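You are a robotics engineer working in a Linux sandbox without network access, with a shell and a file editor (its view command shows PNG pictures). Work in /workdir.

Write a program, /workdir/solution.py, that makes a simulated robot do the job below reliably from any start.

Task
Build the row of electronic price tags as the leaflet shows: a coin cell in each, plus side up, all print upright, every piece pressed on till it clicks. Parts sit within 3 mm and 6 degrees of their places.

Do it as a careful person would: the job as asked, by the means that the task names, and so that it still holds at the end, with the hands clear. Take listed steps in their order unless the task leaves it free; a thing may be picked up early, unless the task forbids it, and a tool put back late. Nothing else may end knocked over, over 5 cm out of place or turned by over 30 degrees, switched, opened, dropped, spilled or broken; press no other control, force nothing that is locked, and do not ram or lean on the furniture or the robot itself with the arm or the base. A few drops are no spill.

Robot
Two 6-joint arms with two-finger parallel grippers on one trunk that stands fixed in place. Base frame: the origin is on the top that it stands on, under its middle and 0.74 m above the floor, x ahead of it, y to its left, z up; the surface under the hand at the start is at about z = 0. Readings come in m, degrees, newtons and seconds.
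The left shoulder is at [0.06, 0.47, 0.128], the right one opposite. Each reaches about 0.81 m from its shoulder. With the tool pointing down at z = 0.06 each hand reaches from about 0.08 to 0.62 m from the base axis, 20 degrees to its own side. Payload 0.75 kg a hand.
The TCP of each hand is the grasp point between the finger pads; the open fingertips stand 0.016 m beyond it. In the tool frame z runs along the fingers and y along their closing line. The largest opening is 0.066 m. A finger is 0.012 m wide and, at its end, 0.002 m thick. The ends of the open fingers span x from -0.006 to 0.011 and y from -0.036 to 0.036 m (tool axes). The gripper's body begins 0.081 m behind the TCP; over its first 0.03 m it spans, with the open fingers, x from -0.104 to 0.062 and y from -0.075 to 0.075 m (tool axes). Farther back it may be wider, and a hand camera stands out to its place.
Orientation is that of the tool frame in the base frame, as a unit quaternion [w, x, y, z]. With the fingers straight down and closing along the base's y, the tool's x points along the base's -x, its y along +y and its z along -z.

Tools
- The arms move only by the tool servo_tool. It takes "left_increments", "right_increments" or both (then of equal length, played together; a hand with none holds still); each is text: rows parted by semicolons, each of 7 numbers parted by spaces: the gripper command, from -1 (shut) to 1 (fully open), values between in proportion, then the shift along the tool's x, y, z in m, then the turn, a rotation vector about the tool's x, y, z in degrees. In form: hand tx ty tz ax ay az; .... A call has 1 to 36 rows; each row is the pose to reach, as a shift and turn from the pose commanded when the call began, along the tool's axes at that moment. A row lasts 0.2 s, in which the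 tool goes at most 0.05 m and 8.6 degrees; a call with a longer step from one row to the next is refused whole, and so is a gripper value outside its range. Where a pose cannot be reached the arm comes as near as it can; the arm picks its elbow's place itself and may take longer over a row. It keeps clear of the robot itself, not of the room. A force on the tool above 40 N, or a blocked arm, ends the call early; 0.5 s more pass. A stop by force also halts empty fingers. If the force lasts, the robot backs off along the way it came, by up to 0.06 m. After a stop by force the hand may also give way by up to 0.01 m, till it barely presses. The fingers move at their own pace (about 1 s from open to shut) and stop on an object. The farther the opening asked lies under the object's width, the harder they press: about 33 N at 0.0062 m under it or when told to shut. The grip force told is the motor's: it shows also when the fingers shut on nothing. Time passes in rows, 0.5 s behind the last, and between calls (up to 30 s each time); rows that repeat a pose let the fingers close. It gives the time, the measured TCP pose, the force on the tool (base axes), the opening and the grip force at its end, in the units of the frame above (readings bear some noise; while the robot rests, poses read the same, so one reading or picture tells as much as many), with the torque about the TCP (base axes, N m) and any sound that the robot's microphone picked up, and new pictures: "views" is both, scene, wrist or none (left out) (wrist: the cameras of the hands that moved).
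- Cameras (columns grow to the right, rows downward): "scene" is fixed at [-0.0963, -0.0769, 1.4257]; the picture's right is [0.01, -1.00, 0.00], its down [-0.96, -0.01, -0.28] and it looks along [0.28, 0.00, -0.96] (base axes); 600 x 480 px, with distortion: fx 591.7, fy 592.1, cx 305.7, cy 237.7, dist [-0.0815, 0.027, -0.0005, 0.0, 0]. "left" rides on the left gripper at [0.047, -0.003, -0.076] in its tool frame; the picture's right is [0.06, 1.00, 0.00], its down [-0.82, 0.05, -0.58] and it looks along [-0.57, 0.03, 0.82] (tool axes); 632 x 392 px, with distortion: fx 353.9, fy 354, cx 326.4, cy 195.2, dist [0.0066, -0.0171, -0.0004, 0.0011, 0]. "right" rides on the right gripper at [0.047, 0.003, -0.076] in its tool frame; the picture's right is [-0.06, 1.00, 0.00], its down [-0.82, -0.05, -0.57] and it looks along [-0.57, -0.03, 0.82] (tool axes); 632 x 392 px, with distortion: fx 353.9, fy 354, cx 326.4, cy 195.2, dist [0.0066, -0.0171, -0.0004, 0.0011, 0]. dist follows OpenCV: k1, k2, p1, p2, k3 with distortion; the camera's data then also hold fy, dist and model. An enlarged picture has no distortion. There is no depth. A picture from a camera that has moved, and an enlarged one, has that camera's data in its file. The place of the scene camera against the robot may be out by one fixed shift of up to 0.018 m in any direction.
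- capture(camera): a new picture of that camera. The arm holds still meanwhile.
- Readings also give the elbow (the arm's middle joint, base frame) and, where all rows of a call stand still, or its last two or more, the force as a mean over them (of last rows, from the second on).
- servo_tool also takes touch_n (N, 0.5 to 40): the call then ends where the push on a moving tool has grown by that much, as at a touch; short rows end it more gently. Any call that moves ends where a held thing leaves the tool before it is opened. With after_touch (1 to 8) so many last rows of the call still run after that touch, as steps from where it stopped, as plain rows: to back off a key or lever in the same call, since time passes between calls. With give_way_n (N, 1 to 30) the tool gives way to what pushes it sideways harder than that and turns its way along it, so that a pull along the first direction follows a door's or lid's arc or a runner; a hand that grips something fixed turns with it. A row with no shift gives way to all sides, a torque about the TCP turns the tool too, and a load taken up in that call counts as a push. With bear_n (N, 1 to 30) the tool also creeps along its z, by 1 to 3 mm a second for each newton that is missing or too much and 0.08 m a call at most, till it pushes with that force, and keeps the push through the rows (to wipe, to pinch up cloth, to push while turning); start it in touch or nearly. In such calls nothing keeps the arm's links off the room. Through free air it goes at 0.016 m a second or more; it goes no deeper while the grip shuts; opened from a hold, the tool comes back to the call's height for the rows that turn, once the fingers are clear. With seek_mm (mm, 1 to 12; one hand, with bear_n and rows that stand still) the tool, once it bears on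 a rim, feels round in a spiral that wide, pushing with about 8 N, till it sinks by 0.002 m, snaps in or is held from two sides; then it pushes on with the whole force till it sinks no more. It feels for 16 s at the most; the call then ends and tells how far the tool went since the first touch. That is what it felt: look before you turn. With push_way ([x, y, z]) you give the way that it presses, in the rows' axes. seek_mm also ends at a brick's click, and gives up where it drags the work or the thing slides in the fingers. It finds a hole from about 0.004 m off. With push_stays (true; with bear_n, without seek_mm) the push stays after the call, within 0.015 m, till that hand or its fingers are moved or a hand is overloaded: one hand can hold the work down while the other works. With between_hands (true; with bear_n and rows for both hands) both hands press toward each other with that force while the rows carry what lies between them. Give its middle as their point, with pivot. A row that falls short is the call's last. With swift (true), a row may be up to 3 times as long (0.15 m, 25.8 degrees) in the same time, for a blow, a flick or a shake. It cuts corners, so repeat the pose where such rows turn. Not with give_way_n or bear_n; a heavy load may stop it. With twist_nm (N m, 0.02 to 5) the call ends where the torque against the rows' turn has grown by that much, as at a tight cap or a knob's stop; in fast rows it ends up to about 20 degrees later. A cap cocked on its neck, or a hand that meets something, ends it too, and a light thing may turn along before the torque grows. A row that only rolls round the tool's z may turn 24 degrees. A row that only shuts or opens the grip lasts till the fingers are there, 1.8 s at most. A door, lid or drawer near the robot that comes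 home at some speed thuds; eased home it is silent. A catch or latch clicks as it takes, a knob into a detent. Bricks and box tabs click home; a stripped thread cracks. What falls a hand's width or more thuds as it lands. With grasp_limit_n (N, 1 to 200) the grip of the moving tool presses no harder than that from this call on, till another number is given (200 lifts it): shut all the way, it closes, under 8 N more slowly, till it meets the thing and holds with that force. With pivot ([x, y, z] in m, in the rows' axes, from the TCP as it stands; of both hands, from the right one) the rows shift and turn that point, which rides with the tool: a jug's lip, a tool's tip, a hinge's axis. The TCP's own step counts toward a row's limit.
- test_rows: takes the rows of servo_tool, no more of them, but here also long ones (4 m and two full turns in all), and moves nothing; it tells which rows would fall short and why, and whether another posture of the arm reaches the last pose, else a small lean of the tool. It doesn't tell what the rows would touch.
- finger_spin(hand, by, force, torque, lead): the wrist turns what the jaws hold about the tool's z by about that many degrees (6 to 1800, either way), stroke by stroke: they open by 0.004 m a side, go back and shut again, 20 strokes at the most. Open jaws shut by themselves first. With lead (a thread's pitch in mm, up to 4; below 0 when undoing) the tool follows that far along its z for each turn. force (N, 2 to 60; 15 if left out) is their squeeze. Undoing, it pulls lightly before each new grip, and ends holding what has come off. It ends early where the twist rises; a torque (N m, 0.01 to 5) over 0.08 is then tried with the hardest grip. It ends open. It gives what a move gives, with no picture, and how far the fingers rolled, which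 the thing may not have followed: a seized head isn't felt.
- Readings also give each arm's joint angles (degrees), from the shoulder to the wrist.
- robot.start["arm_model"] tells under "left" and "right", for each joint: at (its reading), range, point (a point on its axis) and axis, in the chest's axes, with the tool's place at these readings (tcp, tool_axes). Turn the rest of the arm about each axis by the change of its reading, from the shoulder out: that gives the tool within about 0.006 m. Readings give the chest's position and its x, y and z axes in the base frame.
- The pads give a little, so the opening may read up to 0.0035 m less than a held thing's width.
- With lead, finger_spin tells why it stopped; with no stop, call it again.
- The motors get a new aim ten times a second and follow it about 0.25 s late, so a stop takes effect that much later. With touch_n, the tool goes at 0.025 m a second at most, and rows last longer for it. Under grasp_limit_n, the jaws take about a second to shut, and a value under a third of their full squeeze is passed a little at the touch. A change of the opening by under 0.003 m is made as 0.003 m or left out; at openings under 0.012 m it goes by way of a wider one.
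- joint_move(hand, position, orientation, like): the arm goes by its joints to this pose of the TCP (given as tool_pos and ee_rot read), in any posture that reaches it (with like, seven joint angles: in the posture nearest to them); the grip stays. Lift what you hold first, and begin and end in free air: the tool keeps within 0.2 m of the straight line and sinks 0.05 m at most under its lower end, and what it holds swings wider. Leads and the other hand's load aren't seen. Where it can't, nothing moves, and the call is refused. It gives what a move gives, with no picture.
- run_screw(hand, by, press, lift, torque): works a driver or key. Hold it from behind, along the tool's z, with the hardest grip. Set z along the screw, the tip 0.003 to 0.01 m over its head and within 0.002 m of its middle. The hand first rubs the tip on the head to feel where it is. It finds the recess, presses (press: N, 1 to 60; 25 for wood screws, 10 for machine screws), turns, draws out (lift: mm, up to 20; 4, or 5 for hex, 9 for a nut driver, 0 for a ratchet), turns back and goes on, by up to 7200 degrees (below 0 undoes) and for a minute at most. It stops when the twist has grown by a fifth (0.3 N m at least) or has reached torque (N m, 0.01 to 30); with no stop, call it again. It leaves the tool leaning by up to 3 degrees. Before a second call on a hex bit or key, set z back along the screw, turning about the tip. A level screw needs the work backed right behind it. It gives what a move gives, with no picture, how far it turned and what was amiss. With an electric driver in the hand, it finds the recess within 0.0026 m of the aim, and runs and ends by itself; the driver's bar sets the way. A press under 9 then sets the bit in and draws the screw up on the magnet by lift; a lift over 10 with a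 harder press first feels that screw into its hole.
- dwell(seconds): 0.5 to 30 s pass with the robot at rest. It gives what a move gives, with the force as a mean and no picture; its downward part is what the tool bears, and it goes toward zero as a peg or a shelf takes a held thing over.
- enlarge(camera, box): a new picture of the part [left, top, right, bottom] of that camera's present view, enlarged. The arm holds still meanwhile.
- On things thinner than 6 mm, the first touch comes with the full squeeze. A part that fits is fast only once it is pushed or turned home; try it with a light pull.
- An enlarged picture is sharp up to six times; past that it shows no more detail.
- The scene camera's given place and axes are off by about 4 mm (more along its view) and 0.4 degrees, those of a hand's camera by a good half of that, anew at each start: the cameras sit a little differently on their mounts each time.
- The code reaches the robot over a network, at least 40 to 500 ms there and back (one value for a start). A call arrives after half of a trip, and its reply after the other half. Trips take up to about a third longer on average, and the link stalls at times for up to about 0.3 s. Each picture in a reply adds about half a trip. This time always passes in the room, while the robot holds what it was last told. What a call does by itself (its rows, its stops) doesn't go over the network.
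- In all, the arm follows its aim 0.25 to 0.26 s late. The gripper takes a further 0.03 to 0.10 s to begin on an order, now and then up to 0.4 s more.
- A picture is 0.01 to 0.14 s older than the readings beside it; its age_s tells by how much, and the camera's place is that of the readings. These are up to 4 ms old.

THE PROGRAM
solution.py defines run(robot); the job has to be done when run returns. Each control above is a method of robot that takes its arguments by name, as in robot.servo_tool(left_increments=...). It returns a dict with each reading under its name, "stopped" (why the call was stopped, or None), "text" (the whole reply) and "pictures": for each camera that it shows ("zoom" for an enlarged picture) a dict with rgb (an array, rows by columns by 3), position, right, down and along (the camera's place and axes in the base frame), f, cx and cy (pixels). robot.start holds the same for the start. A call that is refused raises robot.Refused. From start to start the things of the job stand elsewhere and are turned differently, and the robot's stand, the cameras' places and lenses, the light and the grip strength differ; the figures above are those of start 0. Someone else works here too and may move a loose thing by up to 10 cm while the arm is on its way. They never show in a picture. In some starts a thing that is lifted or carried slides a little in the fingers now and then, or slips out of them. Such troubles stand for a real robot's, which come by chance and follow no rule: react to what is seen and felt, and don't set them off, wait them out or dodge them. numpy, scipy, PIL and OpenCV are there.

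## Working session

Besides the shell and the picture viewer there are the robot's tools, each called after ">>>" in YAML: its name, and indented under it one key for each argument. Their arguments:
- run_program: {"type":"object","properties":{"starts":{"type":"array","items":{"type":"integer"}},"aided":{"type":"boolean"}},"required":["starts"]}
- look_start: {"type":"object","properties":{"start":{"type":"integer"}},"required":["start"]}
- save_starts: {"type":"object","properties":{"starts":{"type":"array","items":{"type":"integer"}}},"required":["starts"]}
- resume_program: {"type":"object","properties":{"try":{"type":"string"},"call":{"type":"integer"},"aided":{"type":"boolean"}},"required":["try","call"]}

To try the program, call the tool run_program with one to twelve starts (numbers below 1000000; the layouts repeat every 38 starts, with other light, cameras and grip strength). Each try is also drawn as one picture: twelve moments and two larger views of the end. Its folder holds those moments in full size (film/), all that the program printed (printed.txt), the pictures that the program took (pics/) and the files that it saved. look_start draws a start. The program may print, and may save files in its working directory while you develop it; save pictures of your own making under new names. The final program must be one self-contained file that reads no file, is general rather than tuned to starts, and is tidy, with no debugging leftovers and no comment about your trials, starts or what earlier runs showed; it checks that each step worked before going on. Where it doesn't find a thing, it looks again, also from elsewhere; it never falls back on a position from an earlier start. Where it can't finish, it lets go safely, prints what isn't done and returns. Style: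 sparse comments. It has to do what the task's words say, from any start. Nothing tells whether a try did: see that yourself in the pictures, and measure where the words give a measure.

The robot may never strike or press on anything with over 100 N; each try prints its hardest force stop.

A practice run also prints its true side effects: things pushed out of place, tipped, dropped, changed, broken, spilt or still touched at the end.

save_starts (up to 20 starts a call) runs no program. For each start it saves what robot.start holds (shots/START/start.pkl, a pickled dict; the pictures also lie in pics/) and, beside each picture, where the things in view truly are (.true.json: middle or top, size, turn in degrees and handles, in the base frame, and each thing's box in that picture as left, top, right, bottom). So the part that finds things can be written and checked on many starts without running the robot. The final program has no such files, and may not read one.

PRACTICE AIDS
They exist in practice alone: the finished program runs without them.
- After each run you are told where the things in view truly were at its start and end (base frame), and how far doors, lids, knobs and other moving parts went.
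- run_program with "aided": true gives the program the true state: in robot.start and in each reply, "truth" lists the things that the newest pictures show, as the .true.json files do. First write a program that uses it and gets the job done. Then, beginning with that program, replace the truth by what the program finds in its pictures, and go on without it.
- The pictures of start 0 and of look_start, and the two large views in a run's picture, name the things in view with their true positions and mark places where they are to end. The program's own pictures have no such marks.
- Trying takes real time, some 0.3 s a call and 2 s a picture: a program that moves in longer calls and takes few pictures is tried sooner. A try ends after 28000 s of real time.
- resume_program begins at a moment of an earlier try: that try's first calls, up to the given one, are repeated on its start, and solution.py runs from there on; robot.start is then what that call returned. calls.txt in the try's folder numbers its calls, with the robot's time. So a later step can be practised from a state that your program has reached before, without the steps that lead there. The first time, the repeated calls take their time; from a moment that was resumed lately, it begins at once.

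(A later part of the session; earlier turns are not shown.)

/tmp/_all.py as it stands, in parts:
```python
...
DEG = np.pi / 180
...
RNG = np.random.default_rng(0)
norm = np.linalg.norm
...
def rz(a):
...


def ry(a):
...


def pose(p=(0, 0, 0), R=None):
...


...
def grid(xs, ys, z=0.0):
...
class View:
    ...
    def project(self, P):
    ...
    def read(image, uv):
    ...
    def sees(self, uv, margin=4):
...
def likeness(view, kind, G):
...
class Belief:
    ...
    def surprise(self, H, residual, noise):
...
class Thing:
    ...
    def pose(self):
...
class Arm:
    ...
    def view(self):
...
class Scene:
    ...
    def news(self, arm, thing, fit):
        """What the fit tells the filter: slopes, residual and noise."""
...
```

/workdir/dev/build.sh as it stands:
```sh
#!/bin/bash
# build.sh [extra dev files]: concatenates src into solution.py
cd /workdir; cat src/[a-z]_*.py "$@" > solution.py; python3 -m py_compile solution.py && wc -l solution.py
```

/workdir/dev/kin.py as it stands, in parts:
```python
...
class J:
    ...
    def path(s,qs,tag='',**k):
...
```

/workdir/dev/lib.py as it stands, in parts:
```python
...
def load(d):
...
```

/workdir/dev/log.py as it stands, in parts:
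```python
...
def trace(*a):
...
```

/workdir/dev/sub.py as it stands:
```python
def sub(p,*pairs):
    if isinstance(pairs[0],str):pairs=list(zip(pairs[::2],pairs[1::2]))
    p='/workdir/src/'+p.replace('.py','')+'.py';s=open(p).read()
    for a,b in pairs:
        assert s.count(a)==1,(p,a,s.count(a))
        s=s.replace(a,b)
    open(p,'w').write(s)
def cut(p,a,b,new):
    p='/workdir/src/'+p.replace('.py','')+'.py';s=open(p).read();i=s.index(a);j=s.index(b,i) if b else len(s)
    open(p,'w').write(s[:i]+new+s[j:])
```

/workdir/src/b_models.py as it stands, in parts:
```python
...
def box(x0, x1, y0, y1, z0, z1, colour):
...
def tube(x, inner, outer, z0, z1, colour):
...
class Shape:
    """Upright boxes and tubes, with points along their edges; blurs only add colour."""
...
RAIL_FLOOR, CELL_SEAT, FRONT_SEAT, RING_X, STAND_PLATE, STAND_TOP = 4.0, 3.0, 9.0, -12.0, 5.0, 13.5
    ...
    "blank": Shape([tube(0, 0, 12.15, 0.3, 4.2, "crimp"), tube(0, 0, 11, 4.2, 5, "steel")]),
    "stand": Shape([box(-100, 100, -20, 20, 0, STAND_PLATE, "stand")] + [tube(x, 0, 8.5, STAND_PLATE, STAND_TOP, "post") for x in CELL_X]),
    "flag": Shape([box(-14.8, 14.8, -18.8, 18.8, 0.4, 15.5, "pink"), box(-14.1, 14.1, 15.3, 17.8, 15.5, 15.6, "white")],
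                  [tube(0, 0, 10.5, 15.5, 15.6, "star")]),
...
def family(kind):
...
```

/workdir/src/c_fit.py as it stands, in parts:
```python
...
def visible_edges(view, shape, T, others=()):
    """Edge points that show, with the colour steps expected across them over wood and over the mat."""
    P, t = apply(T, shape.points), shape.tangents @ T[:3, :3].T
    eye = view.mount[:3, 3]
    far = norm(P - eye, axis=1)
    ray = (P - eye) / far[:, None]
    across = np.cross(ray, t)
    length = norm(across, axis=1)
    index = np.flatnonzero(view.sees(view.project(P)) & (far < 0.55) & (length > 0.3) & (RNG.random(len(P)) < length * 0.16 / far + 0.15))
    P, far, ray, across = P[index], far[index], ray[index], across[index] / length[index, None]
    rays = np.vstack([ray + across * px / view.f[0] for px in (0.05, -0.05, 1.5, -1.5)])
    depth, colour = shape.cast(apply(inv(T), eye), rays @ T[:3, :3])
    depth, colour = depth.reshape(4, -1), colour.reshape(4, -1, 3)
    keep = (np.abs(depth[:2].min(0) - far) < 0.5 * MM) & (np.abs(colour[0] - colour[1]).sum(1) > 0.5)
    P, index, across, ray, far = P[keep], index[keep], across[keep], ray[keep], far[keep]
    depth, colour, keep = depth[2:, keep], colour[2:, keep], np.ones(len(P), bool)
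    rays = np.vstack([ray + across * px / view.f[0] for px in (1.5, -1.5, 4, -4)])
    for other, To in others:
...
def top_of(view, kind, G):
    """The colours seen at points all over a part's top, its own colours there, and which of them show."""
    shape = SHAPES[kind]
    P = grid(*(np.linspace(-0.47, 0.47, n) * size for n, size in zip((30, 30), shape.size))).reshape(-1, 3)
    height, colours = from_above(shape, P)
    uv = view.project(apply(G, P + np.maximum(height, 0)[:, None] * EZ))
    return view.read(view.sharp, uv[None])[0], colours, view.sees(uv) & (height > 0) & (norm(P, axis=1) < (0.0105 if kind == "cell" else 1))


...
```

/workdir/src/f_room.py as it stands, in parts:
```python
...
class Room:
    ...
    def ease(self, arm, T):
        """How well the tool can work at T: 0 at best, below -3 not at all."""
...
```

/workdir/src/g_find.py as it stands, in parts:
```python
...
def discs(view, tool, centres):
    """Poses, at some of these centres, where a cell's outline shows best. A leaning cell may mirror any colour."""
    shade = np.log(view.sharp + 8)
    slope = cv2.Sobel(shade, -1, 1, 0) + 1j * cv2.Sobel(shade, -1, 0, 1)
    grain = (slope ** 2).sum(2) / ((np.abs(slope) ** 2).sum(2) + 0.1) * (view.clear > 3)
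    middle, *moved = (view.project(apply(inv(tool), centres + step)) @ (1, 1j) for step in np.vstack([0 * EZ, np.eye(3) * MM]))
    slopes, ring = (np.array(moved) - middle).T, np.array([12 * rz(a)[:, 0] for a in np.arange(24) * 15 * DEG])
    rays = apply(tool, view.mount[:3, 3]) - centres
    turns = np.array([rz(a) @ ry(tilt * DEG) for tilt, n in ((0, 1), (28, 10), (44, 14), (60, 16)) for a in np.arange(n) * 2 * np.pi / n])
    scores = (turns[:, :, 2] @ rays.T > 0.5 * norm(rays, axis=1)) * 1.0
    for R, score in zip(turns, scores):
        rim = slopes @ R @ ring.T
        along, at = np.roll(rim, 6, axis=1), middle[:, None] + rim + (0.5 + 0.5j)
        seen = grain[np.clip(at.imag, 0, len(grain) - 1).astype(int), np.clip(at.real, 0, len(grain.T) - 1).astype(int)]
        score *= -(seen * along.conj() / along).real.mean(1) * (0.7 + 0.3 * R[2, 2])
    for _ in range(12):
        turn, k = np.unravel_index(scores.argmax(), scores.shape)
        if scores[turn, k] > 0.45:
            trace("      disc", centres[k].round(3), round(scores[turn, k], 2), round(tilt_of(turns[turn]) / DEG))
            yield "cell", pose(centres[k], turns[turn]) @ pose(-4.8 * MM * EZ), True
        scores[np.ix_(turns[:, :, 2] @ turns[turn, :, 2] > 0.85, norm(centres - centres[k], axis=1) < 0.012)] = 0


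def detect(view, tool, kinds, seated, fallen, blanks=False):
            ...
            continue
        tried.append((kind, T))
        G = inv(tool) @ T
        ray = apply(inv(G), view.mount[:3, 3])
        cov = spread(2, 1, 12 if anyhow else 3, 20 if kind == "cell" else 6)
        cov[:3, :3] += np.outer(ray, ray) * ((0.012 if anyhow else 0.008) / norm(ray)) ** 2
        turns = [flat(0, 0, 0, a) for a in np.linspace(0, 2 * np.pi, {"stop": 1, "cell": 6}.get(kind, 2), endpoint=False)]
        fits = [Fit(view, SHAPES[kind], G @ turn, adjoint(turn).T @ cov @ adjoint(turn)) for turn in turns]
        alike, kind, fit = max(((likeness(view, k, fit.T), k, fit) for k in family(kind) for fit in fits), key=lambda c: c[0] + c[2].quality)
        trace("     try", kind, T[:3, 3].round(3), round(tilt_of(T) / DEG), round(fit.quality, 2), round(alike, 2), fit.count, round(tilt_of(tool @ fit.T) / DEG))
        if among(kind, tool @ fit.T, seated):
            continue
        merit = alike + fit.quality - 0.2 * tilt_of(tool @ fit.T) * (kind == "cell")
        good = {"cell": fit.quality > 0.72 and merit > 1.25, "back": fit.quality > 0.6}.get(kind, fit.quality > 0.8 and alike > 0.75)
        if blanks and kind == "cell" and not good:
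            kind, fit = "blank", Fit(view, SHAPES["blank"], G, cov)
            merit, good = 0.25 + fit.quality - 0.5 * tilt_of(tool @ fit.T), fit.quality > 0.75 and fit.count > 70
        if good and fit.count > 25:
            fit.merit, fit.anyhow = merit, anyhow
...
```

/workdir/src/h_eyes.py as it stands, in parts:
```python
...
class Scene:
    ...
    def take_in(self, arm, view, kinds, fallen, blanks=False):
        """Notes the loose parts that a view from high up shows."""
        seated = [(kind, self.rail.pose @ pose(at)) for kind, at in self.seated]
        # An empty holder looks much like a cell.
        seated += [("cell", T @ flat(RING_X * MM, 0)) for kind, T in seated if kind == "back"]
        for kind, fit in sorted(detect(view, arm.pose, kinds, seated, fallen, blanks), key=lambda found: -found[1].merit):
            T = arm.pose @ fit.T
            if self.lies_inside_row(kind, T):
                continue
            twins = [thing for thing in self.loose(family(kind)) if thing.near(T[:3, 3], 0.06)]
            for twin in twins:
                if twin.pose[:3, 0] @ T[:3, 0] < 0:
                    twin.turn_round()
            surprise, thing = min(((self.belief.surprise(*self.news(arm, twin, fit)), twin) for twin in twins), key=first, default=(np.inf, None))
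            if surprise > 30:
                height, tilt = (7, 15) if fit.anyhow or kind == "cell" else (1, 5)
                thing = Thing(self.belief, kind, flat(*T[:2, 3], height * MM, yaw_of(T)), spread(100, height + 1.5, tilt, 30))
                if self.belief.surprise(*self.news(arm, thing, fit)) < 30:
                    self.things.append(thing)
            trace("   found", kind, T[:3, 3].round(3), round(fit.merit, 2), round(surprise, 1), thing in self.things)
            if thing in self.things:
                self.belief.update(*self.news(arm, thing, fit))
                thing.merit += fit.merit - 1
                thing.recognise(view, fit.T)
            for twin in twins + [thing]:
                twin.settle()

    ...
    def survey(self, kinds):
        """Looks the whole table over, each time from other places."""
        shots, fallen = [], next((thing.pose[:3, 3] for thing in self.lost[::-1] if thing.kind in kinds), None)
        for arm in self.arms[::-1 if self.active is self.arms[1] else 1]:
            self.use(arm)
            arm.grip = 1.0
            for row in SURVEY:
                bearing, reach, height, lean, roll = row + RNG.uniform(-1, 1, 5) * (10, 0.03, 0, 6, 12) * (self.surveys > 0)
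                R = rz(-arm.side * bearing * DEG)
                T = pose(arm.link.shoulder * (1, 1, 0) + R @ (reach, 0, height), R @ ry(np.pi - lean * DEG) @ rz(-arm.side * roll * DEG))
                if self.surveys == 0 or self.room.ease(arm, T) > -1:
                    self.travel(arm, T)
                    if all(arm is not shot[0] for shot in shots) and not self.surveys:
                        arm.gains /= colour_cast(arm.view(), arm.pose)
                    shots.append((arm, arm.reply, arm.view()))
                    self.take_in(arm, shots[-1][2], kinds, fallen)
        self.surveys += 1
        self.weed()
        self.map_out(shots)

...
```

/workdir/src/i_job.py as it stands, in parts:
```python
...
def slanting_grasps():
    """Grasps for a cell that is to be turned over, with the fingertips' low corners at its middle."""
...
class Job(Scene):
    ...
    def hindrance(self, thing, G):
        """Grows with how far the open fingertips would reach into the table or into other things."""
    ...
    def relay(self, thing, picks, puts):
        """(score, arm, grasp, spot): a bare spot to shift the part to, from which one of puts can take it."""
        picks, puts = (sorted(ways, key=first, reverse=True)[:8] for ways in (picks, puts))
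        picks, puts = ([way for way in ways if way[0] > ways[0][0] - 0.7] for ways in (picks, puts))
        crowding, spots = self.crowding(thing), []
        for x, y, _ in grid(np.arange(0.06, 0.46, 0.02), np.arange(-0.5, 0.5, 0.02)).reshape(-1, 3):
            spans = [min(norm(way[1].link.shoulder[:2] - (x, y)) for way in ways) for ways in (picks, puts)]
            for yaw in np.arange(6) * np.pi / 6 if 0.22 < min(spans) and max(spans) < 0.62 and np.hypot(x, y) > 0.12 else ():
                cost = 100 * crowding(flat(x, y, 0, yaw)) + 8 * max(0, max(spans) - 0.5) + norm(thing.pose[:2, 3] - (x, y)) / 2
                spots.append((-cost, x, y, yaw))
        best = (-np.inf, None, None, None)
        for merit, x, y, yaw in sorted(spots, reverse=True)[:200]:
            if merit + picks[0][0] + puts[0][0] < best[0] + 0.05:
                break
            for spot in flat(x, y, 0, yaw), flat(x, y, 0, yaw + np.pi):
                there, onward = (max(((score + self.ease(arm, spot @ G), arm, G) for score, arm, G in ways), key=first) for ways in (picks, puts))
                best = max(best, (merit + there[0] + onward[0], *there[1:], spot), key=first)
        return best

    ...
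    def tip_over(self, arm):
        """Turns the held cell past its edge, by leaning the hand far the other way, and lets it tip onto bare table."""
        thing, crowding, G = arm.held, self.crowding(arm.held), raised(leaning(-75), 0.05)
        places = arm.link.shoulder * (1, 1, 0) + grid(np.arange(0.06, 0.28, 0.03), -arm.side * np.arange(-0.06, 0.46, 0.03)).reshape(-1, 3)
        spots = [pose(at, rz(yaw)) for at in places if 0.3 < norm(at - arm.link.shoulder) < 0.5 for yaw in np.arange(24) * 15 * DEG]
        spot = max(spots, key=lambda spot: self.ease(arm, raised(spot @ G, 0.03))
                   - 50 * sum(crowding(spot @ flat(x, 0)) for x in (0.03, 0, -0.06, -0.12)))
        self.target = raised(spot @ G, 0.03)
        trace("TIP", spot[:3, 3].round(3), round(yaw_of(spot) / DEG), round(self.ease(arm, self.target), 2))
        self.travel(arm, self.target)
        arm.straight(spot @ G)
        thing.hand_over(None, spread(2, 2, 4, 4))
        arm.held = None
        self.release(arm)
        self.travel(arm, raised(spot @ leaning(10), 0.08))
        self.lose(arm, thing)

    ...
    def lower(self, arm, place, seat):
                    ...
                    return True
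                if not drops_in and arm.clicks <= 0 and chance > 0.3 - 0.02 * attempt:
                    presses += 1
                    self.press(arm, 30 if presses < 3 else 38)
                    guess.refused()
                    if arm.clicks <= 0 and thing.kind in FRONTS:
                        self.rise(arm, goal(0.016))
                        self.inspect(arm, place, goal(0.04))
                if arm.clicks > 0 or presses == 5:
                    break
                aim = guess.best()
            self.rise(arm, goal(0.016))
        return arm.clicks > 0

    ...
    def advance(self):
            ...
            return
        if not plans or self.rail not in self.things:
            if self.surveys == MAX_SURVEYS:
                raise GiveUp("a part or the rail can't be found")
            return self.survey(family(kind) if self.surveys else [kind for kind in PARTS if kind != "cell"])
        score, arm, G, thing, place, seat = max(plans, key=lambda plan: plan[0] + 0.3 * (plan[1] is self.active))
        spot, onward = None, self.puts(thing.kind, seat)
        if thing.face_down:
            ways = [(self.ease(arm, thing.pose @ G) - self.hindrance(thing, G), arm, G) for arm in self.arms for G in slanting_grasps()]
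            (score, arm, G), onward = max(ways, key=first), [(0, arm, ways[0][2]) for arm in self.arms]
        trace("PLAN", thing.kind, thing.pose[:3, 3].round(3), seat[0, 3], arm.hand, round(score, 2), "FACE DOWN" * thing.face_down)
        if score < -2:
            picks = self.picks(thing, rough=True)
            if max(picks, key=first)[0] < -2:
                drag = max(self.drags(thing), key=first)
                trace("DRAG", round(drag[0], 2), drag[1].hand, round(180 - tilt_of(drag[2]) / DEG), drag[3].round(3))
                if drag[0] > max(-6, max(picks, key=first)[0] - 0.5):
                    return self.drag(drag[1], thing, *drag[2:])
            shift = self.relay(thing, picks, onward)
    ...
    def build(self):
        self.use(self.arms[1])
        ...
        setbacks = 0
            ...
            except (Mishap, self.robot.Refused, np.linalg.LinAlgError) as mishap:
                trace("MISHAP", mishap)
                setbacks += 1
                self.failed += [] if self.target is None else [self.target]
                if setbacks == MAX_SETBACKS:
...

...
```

View /workdir/dev/m.png

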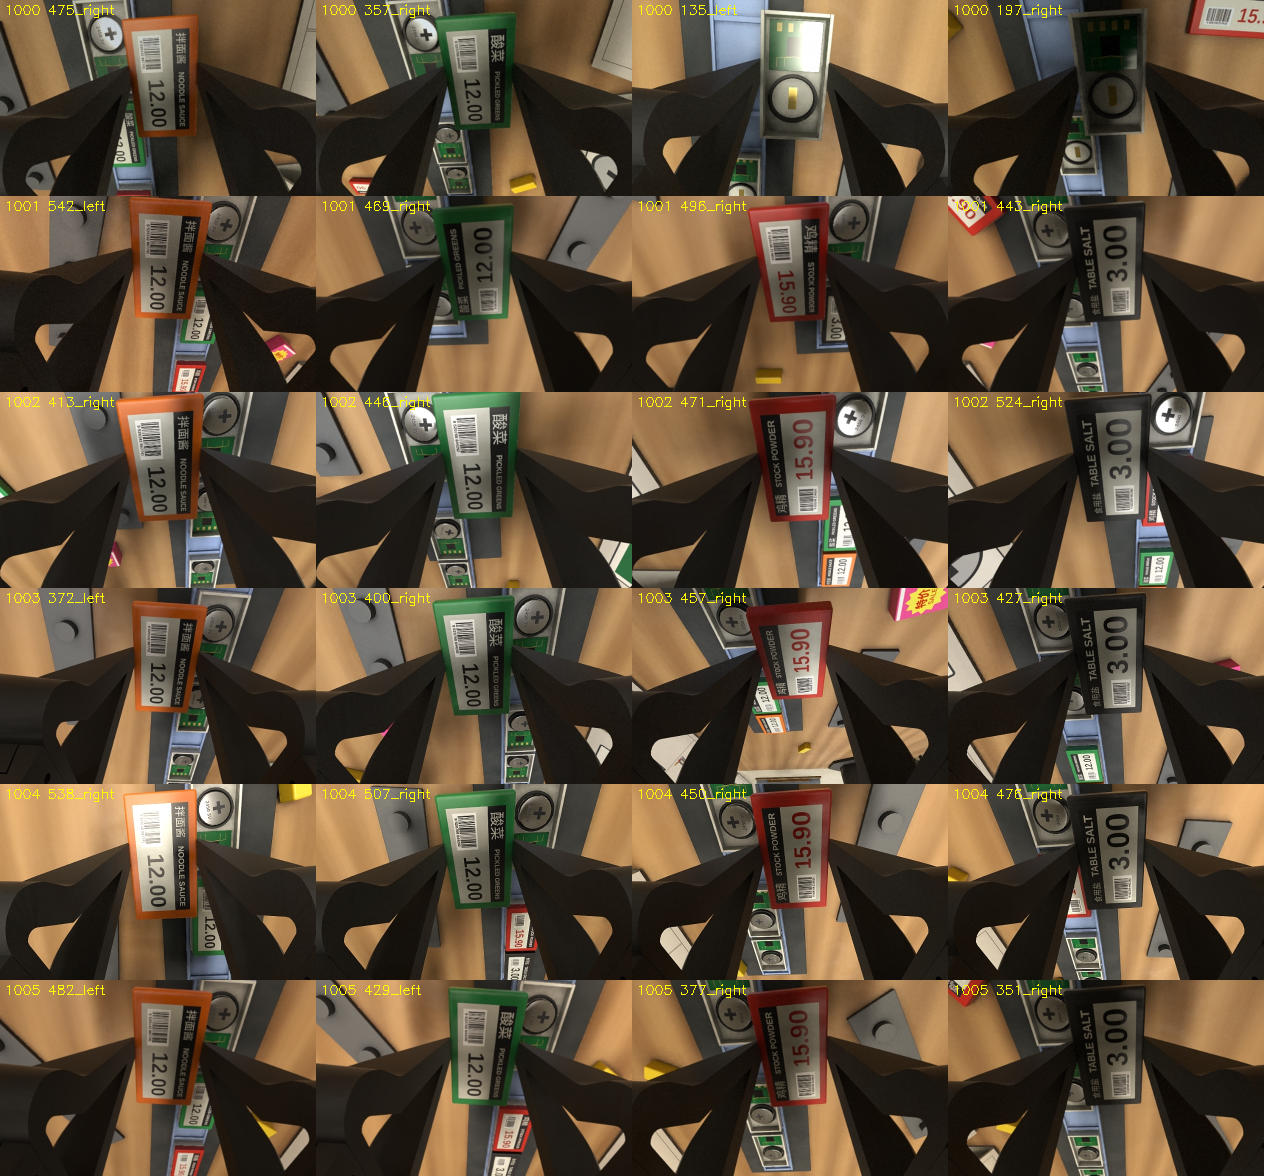

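View /workdir/dev/m2.png

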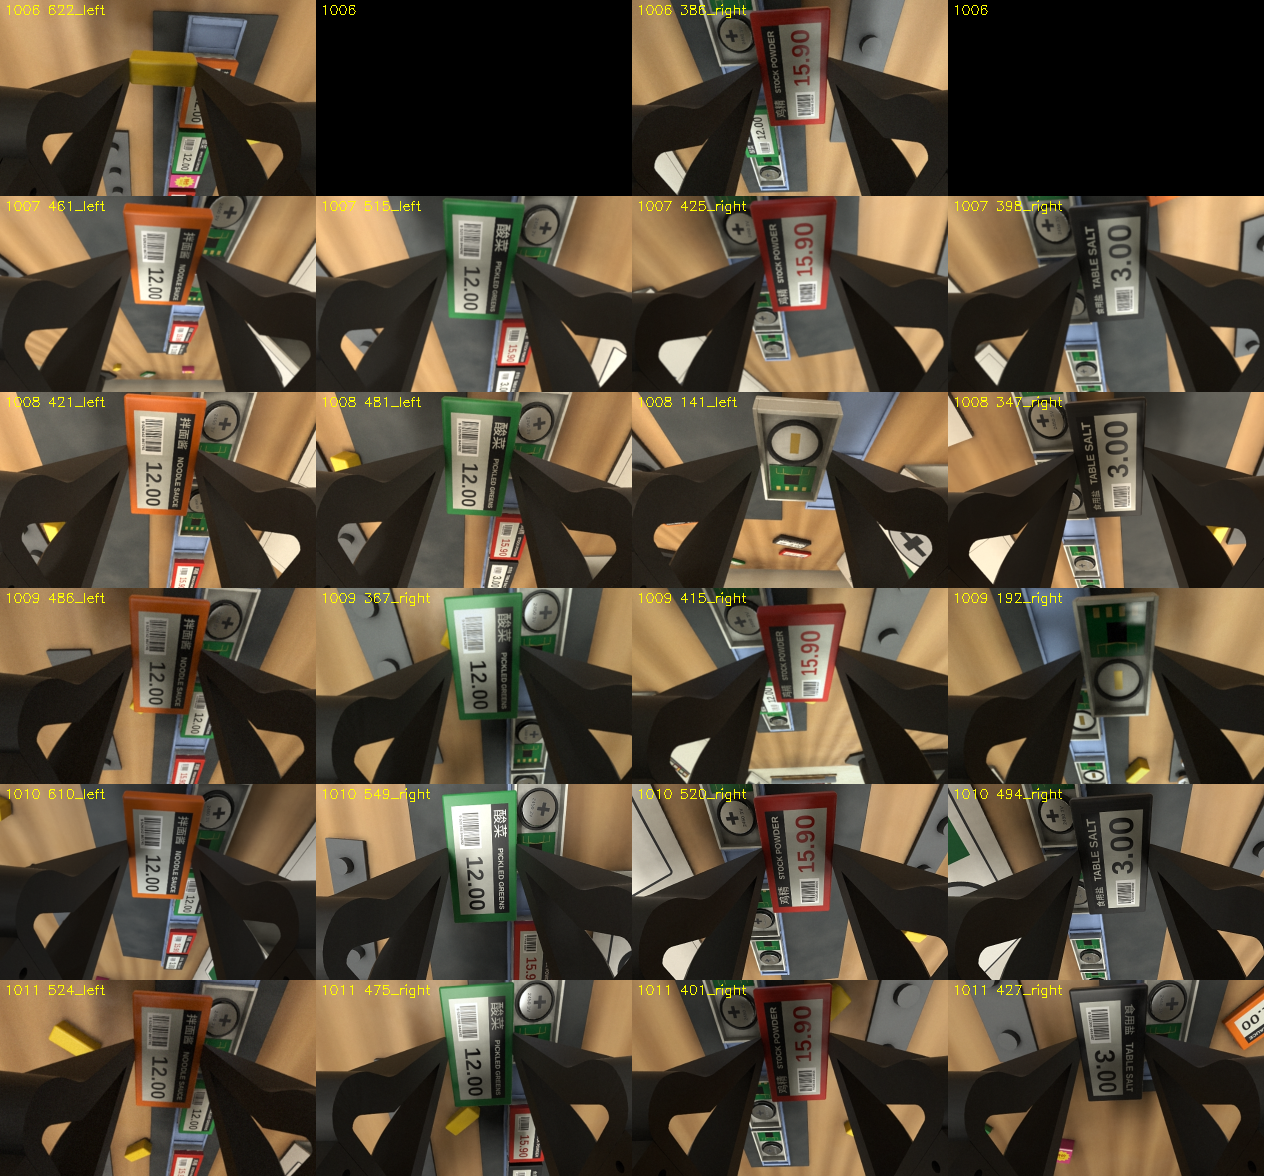

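```bash
cd /workdir; cat > dev/_v.py <<'EOF'
import glob,os,cv2,json,numpy as np
ims=[]
for st,rail,lo in ((1000,(0.226,-0.053,-92),330),(1006,(0.345,0.008,-92),320),(1008,(0.48,0.055,-96),330),(1009,(0.337,-0.002,-90),340)):
    x,y,a=rail;a=np.radians(a);ex=np.array([np.cos(a),np.sin(a),0]);ey=np.array([-ex[1],ex[0],0]);o=np.array([x,y,0])
    for f in sorted(glob.glob(f'/workdir/runs/037_start{st}/pics/*.json'),key=lambda f:int(os.path.basename(f).split('_')[0])):
        n=int(os.path.basename(f).split('_')[0])
        if 'scene' in f or n<lo:continue
        j=json.load(open(f));p,r,dn,al=(np.array(j[k]) for k in('position','right','down','along'))
        t=p+.089*al-.0055*dn-o
        if .022<abs(t@ey)<.07 and abs(t@ex)<.19 and .04<t[2]<.12 and abs(r@ey)>.9:
            im=cv2.resize(cv2.imread(f.replace('.json','.png')),(316,196),interpolation=cv2.INTER_AREA)
            ims.append(cv2.putText(im,f'{st} {n} x{t@ex*1000:.0f}',(4,14),0,.45,(0,255,255),1))
print(len(ims));ims=ims[:32];ims+=[ims[0]*0]*(-len(ims)%4)
cv2.imwrite('/workdir/dev/m.png',np.vstack([np.hstack(ims[i:i+4]) for i in range(0,len(ims),4)]))
EOF
python3 dev/_v.py
```

```text
29
```

View /workdir/dev/m.png

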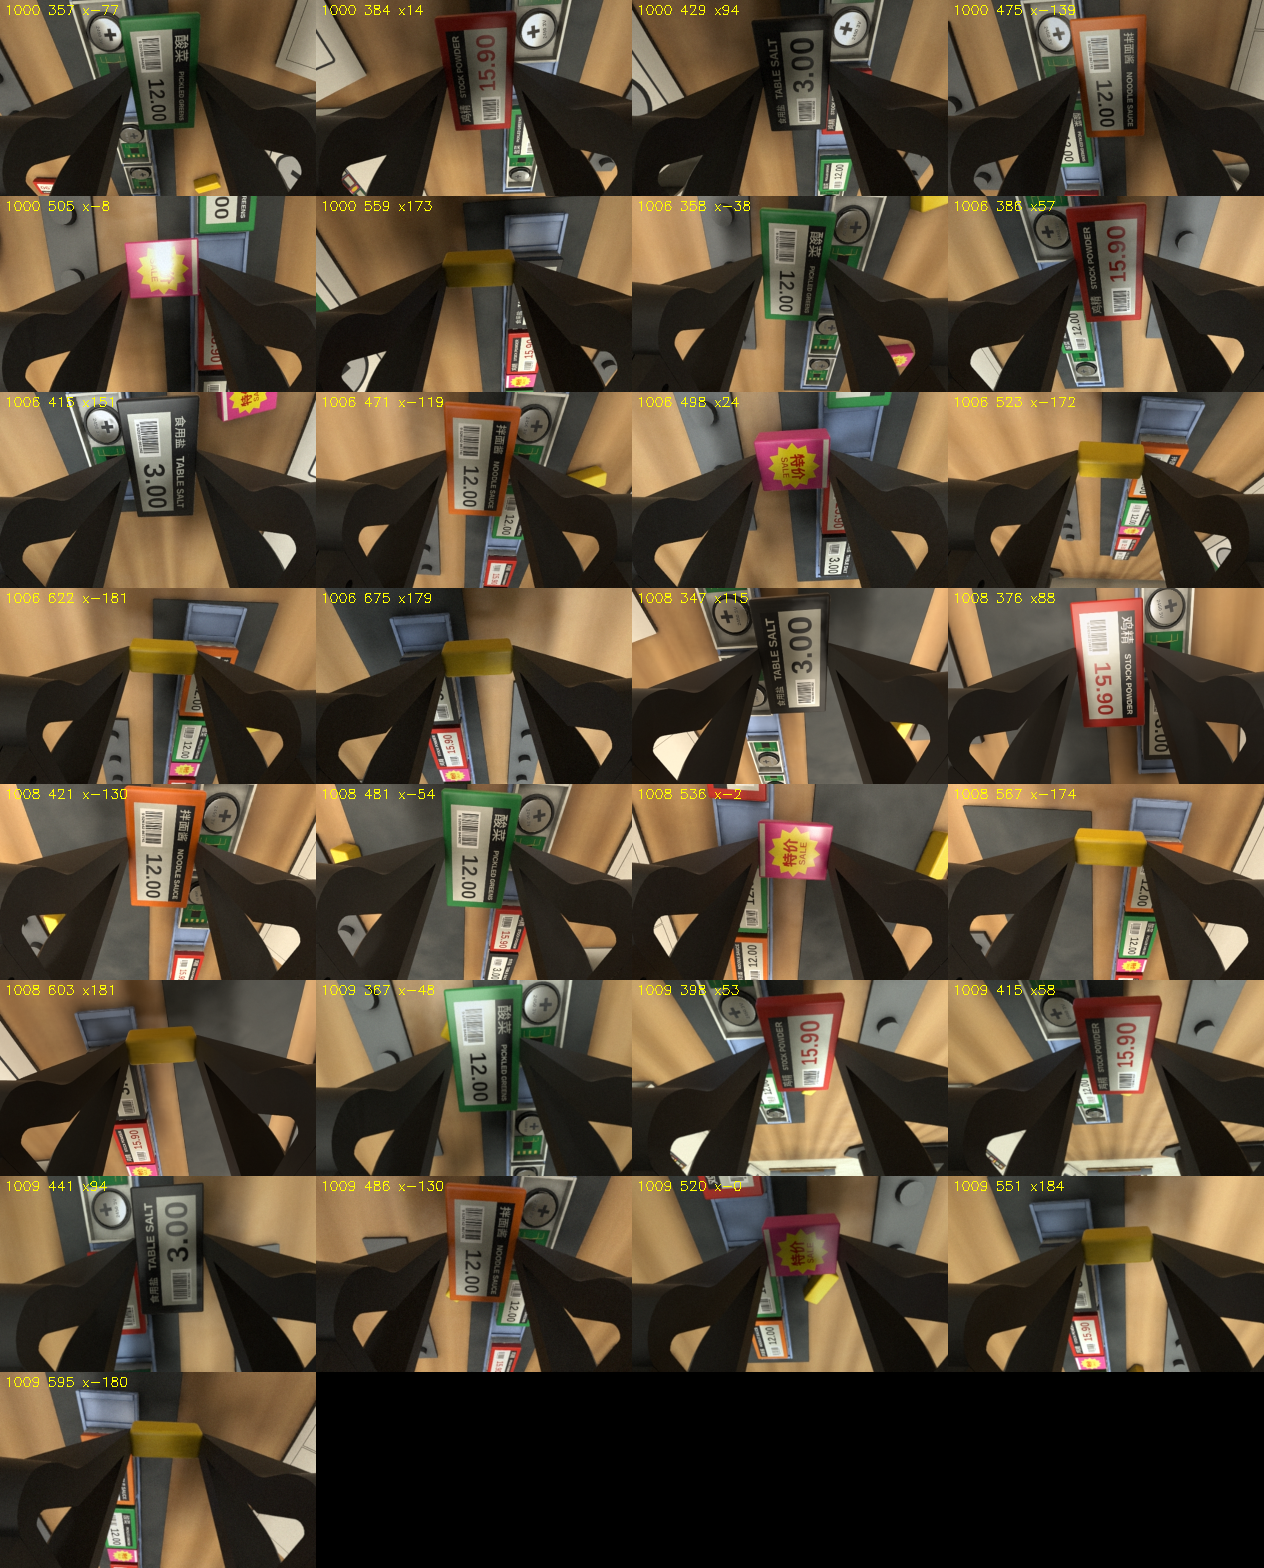

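```bash
cd /workdir; python3 - <<'EOF'
import glob,os,cv2,numpy as np
fs=[f for f in sorted(glob.glob('runs/037_start1006/pics/*.png'),key=lambda f:int(os.path.basename(f).split('_')[0])) if 515<=int(os.path.basename(f).split('_')[0])<=645]
print(len(fs))
ims=[cv2.putText(cv2.resize(cv2.imread(f)[:300,120:520],(213,160),interpolation=cv2.INTER_AREA),os.path.basename(f)[:-4],(4,14),0,.45,(0,255,255),1) for f in fs][:42]
ims+=[ims[0]*0]*(-len(ims)%6)
cv2.imwrite('dev/m.png',np.vstack([np.hstack(ims[i:i+6]) for i in range(0,len(ims),6)]))
EOF
```

```text
34
```

View /workdir/dev/m.png

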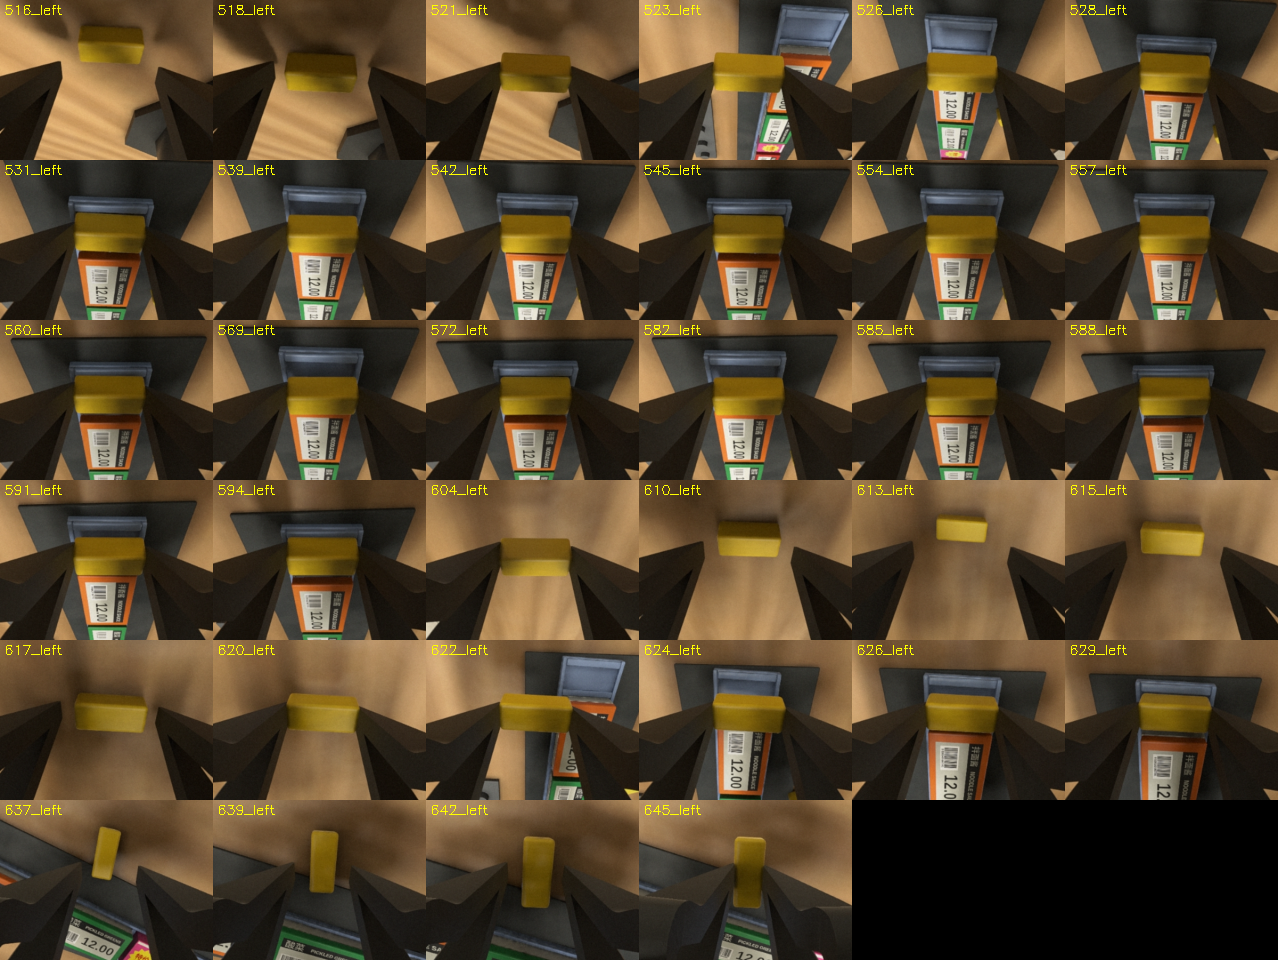

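```bash
cd /workdir; for s in 130 127; do echo == $s; n=$(grep -n "didn't go home" runs/036_start$s/log.txt | head -1 | cut -d: -f1); a=$(head -$n runs/036_start$s/log.txt | grep -n PLAN | tail -1 | cut -d: -f1); sed -n "${a},${n}p" runs/036_start$s/log.txt | grep -E "PLAN|held|  miss|down|push 30|push 35|MISHAP" | awk '{$2="";$3="";print}' | sed 's/  */ /g' | cut -c1-125; done
```

```text
== 130
470 PLAN stop [0.415 0.131 0.001] -0.185 left -0.58
481 held [ 2. -0.5 0.2 3.5 2.2 -1.2]
488 miss stop [-0.5 -1.1 5.8 0.1 0.3 -0.4] True True true 1.0 -0.2 11 yaw 1 tilt 2
491 miss stop [ 0.9 -0.1 -2.9 -0.4 0.4 0.3] True True true 3.1 1.7 3 yaw 1 tilt 2
491 down 0 0.97
495 push 30 [1.89, -1.13, 33.14] 0 [-2.7 0.2 3.6 0.5 -1. -0.3]
499 miss stop [ 0.5 -1.8 7.5 0.4 -2.8 0.1] True True true 2.0 -2.5 12 yaw 1 tilt 13
502 miss stop [ 1.5 0. -3. 0.4 -0. -0.1] True True true 3.1 -1.6 1 yaw 0 tilt 10
502 down 1 0.9
506 push 30 [0.89, -0.6, 34.11] 0 [-1.3 0.3 1.1 0.1 -0.7 -0.1]
510 miss stop [ 1.1 -1.9 7.8 -0.2 -2.7 0.3] True True true 2.0 -2.5 11 yaw 1 tilt 14
513 miss stop [-2.3 -0.5 -2.5 -0.2 -0.6 0.1] True True true -0.9 -1.4 0 yaw 1 tilt 11
513 down 2 0.06
516 miss stop [-0.1 -1.4 6.7 0.1 -0.9 -0.3] True True true 1.1 -1.5 9 yaw 0 tilt 10
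519 miss stop [ 1.3 0.2 -1.5 0. -0.4 0.3] True True true 3.1 0.4 1 yaw 1 tilt 9
519 down 3 0.84
523 push 30 [0.92, -0.37, 33.66] 0 [ 0. -0.6 1.6 0. -0.3 0. ]
524 push 35 [-0.44, -0.09, 37.48] 0 [ 0. -0.6 1.7 0.1 -0.4 -0.1]
528 miss stop [ 0.1 -1.3 7.1 0. -1.5 -0.1] True True true 2.1 0.5 9 yaw 1 tilt 12
531 miss stop [ 0.1 -0.8 -2.1 0.1 -0.7 0.1] True True true 2.1 0.5 0 yaw 1 tilt 11
531 down 4 0.49
535 push 30 [-0.91, 0.27, 33.45] 0 [ 0.2 -0.6 1. 0.1 -0.2 0. ]
536 push 35 [0.21, -0.46, 37.53] 0 [ 0.2 -0.6 1.1 0.1 -0.2 -0.2]
540 miss stop [-0.3 0.4 6.4 -0.8 -1.4 0.2] True True true 1.2 1.5 8 yaw 1 tilt 11
543 miss stop [-2. -0.3 -1.9 0.2 -0.4 -0.4] True True true 0.2 1.5 0 yaw 0 tilt 10
543 down 5 0.05
546 miss stop [-3.5 -1.2 7.7 0.3 -0.3 -0.3] True True true -2.8 -1.5 10 yaw 0 tilt 9
549 miss stop [ 1.1 2.2 6.5 -0.2 -0.6 -0.1] True True true 2.4 2.2 9 yaw 0 tilt 9
552 miss stop [ 2.2 0.2 -1.3 -0.3 -0.4 0. ] True True true 3.3 0.1 1 yaw 0 tilt 8
552 down 7 0.07
555 miss stop [-0. 1.4 7.5 -0.4 -0.2 -0.1] True True true 1.4 2.2 10 yaw 0 tilt 8
558 miss stop [-1.8 -0.1 -1.2 -0.2 -0. -0.3] True True true -0.7 1.4 1 yaw 0 tilt 8
558 down 8 0.1
561 miss stop [-0.4 0.7 6.6 -0.3 -0.5 -0.2] True True true 0.4 -0.9 8 yaw -1 tilt 8
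564 miss stop [-1.7 -0.2 -1.5 0. 0.2 -0.3] True True true -0.5 0.1 0 yaw -1 tilt 7
564 down 9 0.13
568 push 30 [2.9, -4.88, 33.0] 0 [ 0.9 0.4 1.4 -0.4 0.4 0.3]
569 push 35 [3.48, -5.55, 37.27] 0 [ 1.2 0.5 1.5 -0.4 0.4 0.3]
570 MISHAP a stop part didn't go home
== 127
446 PLAN flag [ 0.432 -0.057 0.001] 0.0 right -0.4
460 held [ 0.7 -0. -0.2 0.2 1.6 0.5]
467 miss flag [-1. 0.6 6.6 0.5 -0.5 -0. ] True True true -1.9 1.1 4 yaw 0 tilt 5
470 miss flag [ 1.9 -0.4 3. -0. 1. 0.2] True True true 0.0 -0.0 0 yaw 0 tilt 4
470 down 0 0.01
473 miss flag [-0.2 0.6 6.7 -0.2 -0.2 0. ] False True true -1.9 1.1 3 yaw 0 tilt 5
476 miss flag [-1.6 1. 6.1 0.8 1. 0. ] True True true -2.9 1.2 3 yaw 0 tilt 4
476 down 1 0.0
479 miss flag [-0. -0.7 6.9 0. -0.2 -0.2] False True true -2.0 0.1 3 yaw 0 tilt 5
482 miss flag [-0.9 -0.3 7. 0.1 -1. -0.3] True True true -2.0 -0.9 3 yaw 0 tilt 4
482 down 2 0.01
485 miss flag [ 0.7 0.3 6.2 -0.1 0.1 -0.1] False True true -1.0 0.1 3 yaw 0 tilt 3
488 miss flag [ 2. -0.4 4. 0.1 1.2 0.1] True True true -0.1 -1.0 0 yaw 0 tilt 3
488 down 3 0.0
491 miss flag [ 0.8 0.7 6.6 -0. -0.3 -0.3] True True true -1.9 1.1 3 yaw 0 tilt 4
494 miss flag [ 0.1 1.1 6.6 0.2 0.4 -0.2] False True true -1.9 1.1 3 yaw 0 tilt 3
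494 down 4 0.01
497 miss flag [ 2.6 -0.6 7.6 -0.2 0.2 0. ] True True true 0.0 0.0 4 yaw 0 tilt 4
500 miss flag [ 1.9 0.1 3.8 0.1 0.7 -0.1] True True true 0.0 -0.0 0 yaw 0 tilt 4
500 down 5 0.0
503 miss flag [-0.4 0.5 6.8 0. 0.3 -0.2] False True true -2.9 1.2 3 yaw 0 tilt 4
506 miss flag [-1.2 0.9 6.6 1.2 0.9 -0.1] True True true -3.9 1.2 3 yaw 0 tilt 3
506 down 6 0.0
509 miss flag [ 0.1 -2. 8.1 0. -0.1 -0. ] False True true -2.1 -1.9 4 yaw 0 tilt 4
512 miss flag [-1.2 -1.3 6.7 0.8 0.7 0. ] True True true -3.1 -1.8 3 yaw 0 tilt 4
512 down 7 0.0
515 miss flag [ 0.4 -0.5 6.3 -0.1 -0.2 -0.2] False True true -2.0 -0.9 2 yaw 0 tilt 5
518 miss flag [ 1.9 0. 4. -0.3 0.7 -0.1] True True true -1.0 0.1 0 yaw 0 tilt 4
518 down 8 0.0
521 miss flag [-0.6 -0.1 7. 0.3 -0.1 -0. ] False True true -3.0 0.2 3 yaw 0 tilt 4
524 miss flag [-1.4 -0. 6.6 0.8 1.4 0.1] True True true -3.0 0.2 3 yaw 0 tilt 4
524 down 9 0.0
527 miss flag [ 1.9 -0.2 7.7 -0.3 0.2 -0.2] True True true 0.0 0.0 3 yaw 0 tilt 5
530 miss flag [ 1.5 0.1 3.6 0.3 0.5 -0.2] True True true -1.0 0.1 0 yaw -1 tilt 4
530 down 10 0.0
533 miss flag [ 0. -1.8 6.6 0. 0.1 -0.2] False True true -2.1 -1.9 3 yaw -1 tilt 5
536 miss flag [-2.2 -0.9 5.9 0.4 1.3 0.3] True True true -3.0 -0.8 3 yaw 0 tilt 4
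536 down 11 0.0
537 MISHAP a flag part didn't go home
```

```bash
cd /workdir; cat > dev/t40.py <<'EOF'
"""presses needed per kind, and the true tilt at each press"""
import glob,re,sys,collections
ok=collections.defaultdict(collections.Counter);bad=collections.defaultdict(collections.Counter);tl=collections.defaultdict(list)
for d in [d for a in sys.argv[1:] for d in sorted(glob.glob('/workdir/runs/%03d_*/log.txt'%int(a)))]:
    kind=None
    for l in open(d):
        w=l.split()[3:]
        if not w:continue
        if w[0]=='PLAN':kind='front' if w[1] in('orange','green','red','black') else w[1];n=0;tilts=[];tilt=None
        elif w[0]=='miss' and 'tilt' in w:tilt=int(w[-1])
        elif w[:2]==['push','15']:n+=1;tilts.append(tilt)
        elif w[0]=='SEATED' and kind and kind!='cell':
            ok[kind][n]+=1
            for i,t in enumerate(tilts):tl[kind,i==n-1].append(t)
            kind=None
        elif w[0]=='MISHAP' and kind and kind!='cell' and (n or 'home' in l):
            bad[kind][n]+=1
            for t in tilts:tl[kind,False].append(t)
            kind=None
for k in ok:print(k,'ok',sorted(ok[k].items()),'bad',sorted(bad[k].items()))
for k in sorted(tl):print(k,sorted(collections.Counter(t for t in tl[k] if t is not None).items()))
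EOF
python3 dev/t40.py $(seq 22 36)
```

```text
back ok [(1, 328), (2, 1), (3, 1)] bad [(1, 1)]
front ok [(1, 242), (2, 4), (3, 2)] bad [(0, 2), (1, 1), (2, 1), (4, 2), (5, 2)]
flag ok [(1, 61), (2, 1)] bad [(0, 1)]
stop ok [(1, 114), (2, 7), (3, 1), (4, 1)] bad [(1, 1), (2, 1), (5, 5)]
('back', False) [(2, 1), (4, 3)]
('back', True) [(0, 227), (1, 58), (2, 2), (3, 20), (4, 19), (5, 4)]
('flag', False) [(1, 1)]
('flag', True) [(0, 4), (1, 39), (2, 9), (3, 7), (5, 2), (6, 1)]
('front', False) [(0, 14), (1, 9), (3, 5), (4, 1)]
('front', True) [(0, 40), (1, 152), (2, 39), (3, 12), (4, 4), (5, 1)]
('stop', False) [(0, 1), (1, 4), (2, 3), (3, 6), (4, 4), (5, 6), (6, 4), (7, 3), (8, 2), (9, 2), (10, 3), (11, 2)]
('stop', True) [(0, 2), (1, 15), (2, 26), (3, 37), (4, 32), (5, 10), (7, 1)]
```

```bash
cd /workdir; python3 - <<'EOF'
import glob,collections,re
c=collections.defaultdict(collections.Counter)
for d in [d for a in range(22,37) for d in sorted(glob.glob('runs/%03d_*/log.txt'%a))]:
    last=None
    for l in open(d):
        w=l.split()[3:]
        if not w:continue
        if w[0]=='PLAN':last=None
        if w[0]=='push':last=w[1]
        if w[0]=='SEATED' and w[1]!='cell':c['front' if w[1] in('orange','green','red','black') else w[1]][last]+=1
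for k in c:print(k,sorted(c[k].items(),key=str))
EOF
cd dev; cat > _e.py <<'EOF'
from sub import sub
sub('i_job', "if arm.clicks > 0 or presses == 5:", "if arm.clicks > 0 or presses == 3:",
 '''                trace("MISHAP", mishap)
''','''                trace("MISHAP", mishap)
                print("Setback:", mishap)
''',
 '''                there, onward = (max(((score + self.ease(arm, spot @ G), arm, G) for score, arm, G in ways), key=first) for ways in (picks, puts))
''','''                there, onward = (max(((score + self.ease(arm, spot @ G), arm, G) for score, arm, G in ways), key=first)
                                 for ways in (picks, puts))
''',
 '''        places = arm.link.shoulder * (1, 1, 0) + grid(np.arange(0.06, 0.28, 0.03), -arm.side * np.arange(-0.06, 0.46, 0.03)).reshape(-1, 3)
''','''        ahead, inward = np.arange(0.06, 0.28, 0.03), -arm.side * np.arange(-0.06, 0.46, 0.03)
        places = arm.link.shoulder * (1, 1, 0) + grid(ahead, inward).reshape(-1, 3)
''',
 '''            ways = [(self.ease(arm, thing.pose @ G) - self.hindrance(thing, G), arm, G) for arm in self.arms for G in slanting_grasps()]
''','''            ways = [(self.ease(arm, thing.pose @ G) - self.hindrance(thing, G), arm, G)
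                    for arm in self.arms for G in slanting_grasps()]
''')
sub('b_models', '''    "stand": Shape([box(-100, 100, -20, 20, 0, STAND_PLATE, "stand")] + [tube(''', '''    "stand": Shape([box(-100, 100, -20, 20, 0, STAND_PLATE, "stand")]
                   + [tube(''')
sub('c_fit', '''    index = np.flatnonzero(view.sees(view.project(P)) & (far < 0.55) & (length > 0.3) & (RNG.random(len(P)) < length * 0.16 / far + 0.15))
''','''    drawn = RNG.random(len(P)) < length * 0.16 / far + 0.15
    index = np.flatnonzero(view.sees(view.project(P)) & (far < 0.55) & (length > 0.3) & drawn)
''',
'''    return view.read(view.sharp, uv[None])[0], colours, view.sees(uv) & (height > 0) & (norm(P, axis=1) < (0.0105 if kind == "cell" else 1))
''','''    inside = (height > 0) & (norm(P, axis=1) < (0.0105 if kind == "cell" else 1))
    return view.read(view.sharp, uv[None])[0], colours, view.sees(uv) & inside
''')
sub('g_find', '''    turns = np.array([rz(a) @ ry(tilt * DEG) for tilt, n in ((0, 1), (28, 10), (44, 14), (60, 16)) for a in np.arange(n) * 2 * np.pi / n])
''','''    turns = np.array([rz(a) @ ry(tilt * DEG) for tilt, n in ((0, 1), (28, 10), (44, 14), (60, 16))
                      for a in np.arange(n) * 2 * np.pi / n])
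''',
'''        alike, kind, fit = max(((likeness(view, k, fit.T), k, fit) for k in family(kind) for fit in fits), key=lambda c: c[0] + c[2].quality)
''','''        alike, kind, fit = max(((likeness(view, k, fit.T), k, fit) for k in family(kind) for fit in fits),
                               key=lambda c: c[0] + c[2].quality)
''')
sub('h_eyes', '''            surprise, thing = min(((self.belief.surprise(*self.news(arm, twin, fit)), twin) for twin in twins), key=first, default=(np.inf, None))
''','''            surprise, thing = min(((self.belief.surprise(*self.news(arm, twin, fit)), twin) for twin in twins),
                                  key=first, default=(np.inf, None))
''',
'''                T = pose(arm.link.shoulder * (1, 1, 0) + R @ (reach, 0, height), R @ ry(np.pi - lean * DEG) @ rz(-arm.side * roll * DEG))
''','''                T = pose(arm.link.shoulder * (1, 1, 0) + R @ (reach, 0, height),
                         R @ ry(np.pi - lean * DEG) @ rz(-arm.side * roll * DEG))
''')
EOF
python3 _e.py; cd ..; python3 dev/final.py /tmp/final_v2.py; dev/build.sh dev/log.py dev/rec.py; rm -rf /tmp/src_v28; cp -r src /tmp/src_v28
```

```text
back [('15', 98), ('20', 108), ('25', 107), ('30', 17)]
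front [('15', 73), ('20', 83), ('25', 81), ('30', 11)]
flag [('15', 18), ('20', 27), ('25', 15), ('30', 2)]
stop [('15', 28), ('20', 34), ('25', 49), ('30', 11), ('35', 1)]
unused local discs score
/tmp/final_v2.py 1911 lines; longest 135
1999 solution.py
```

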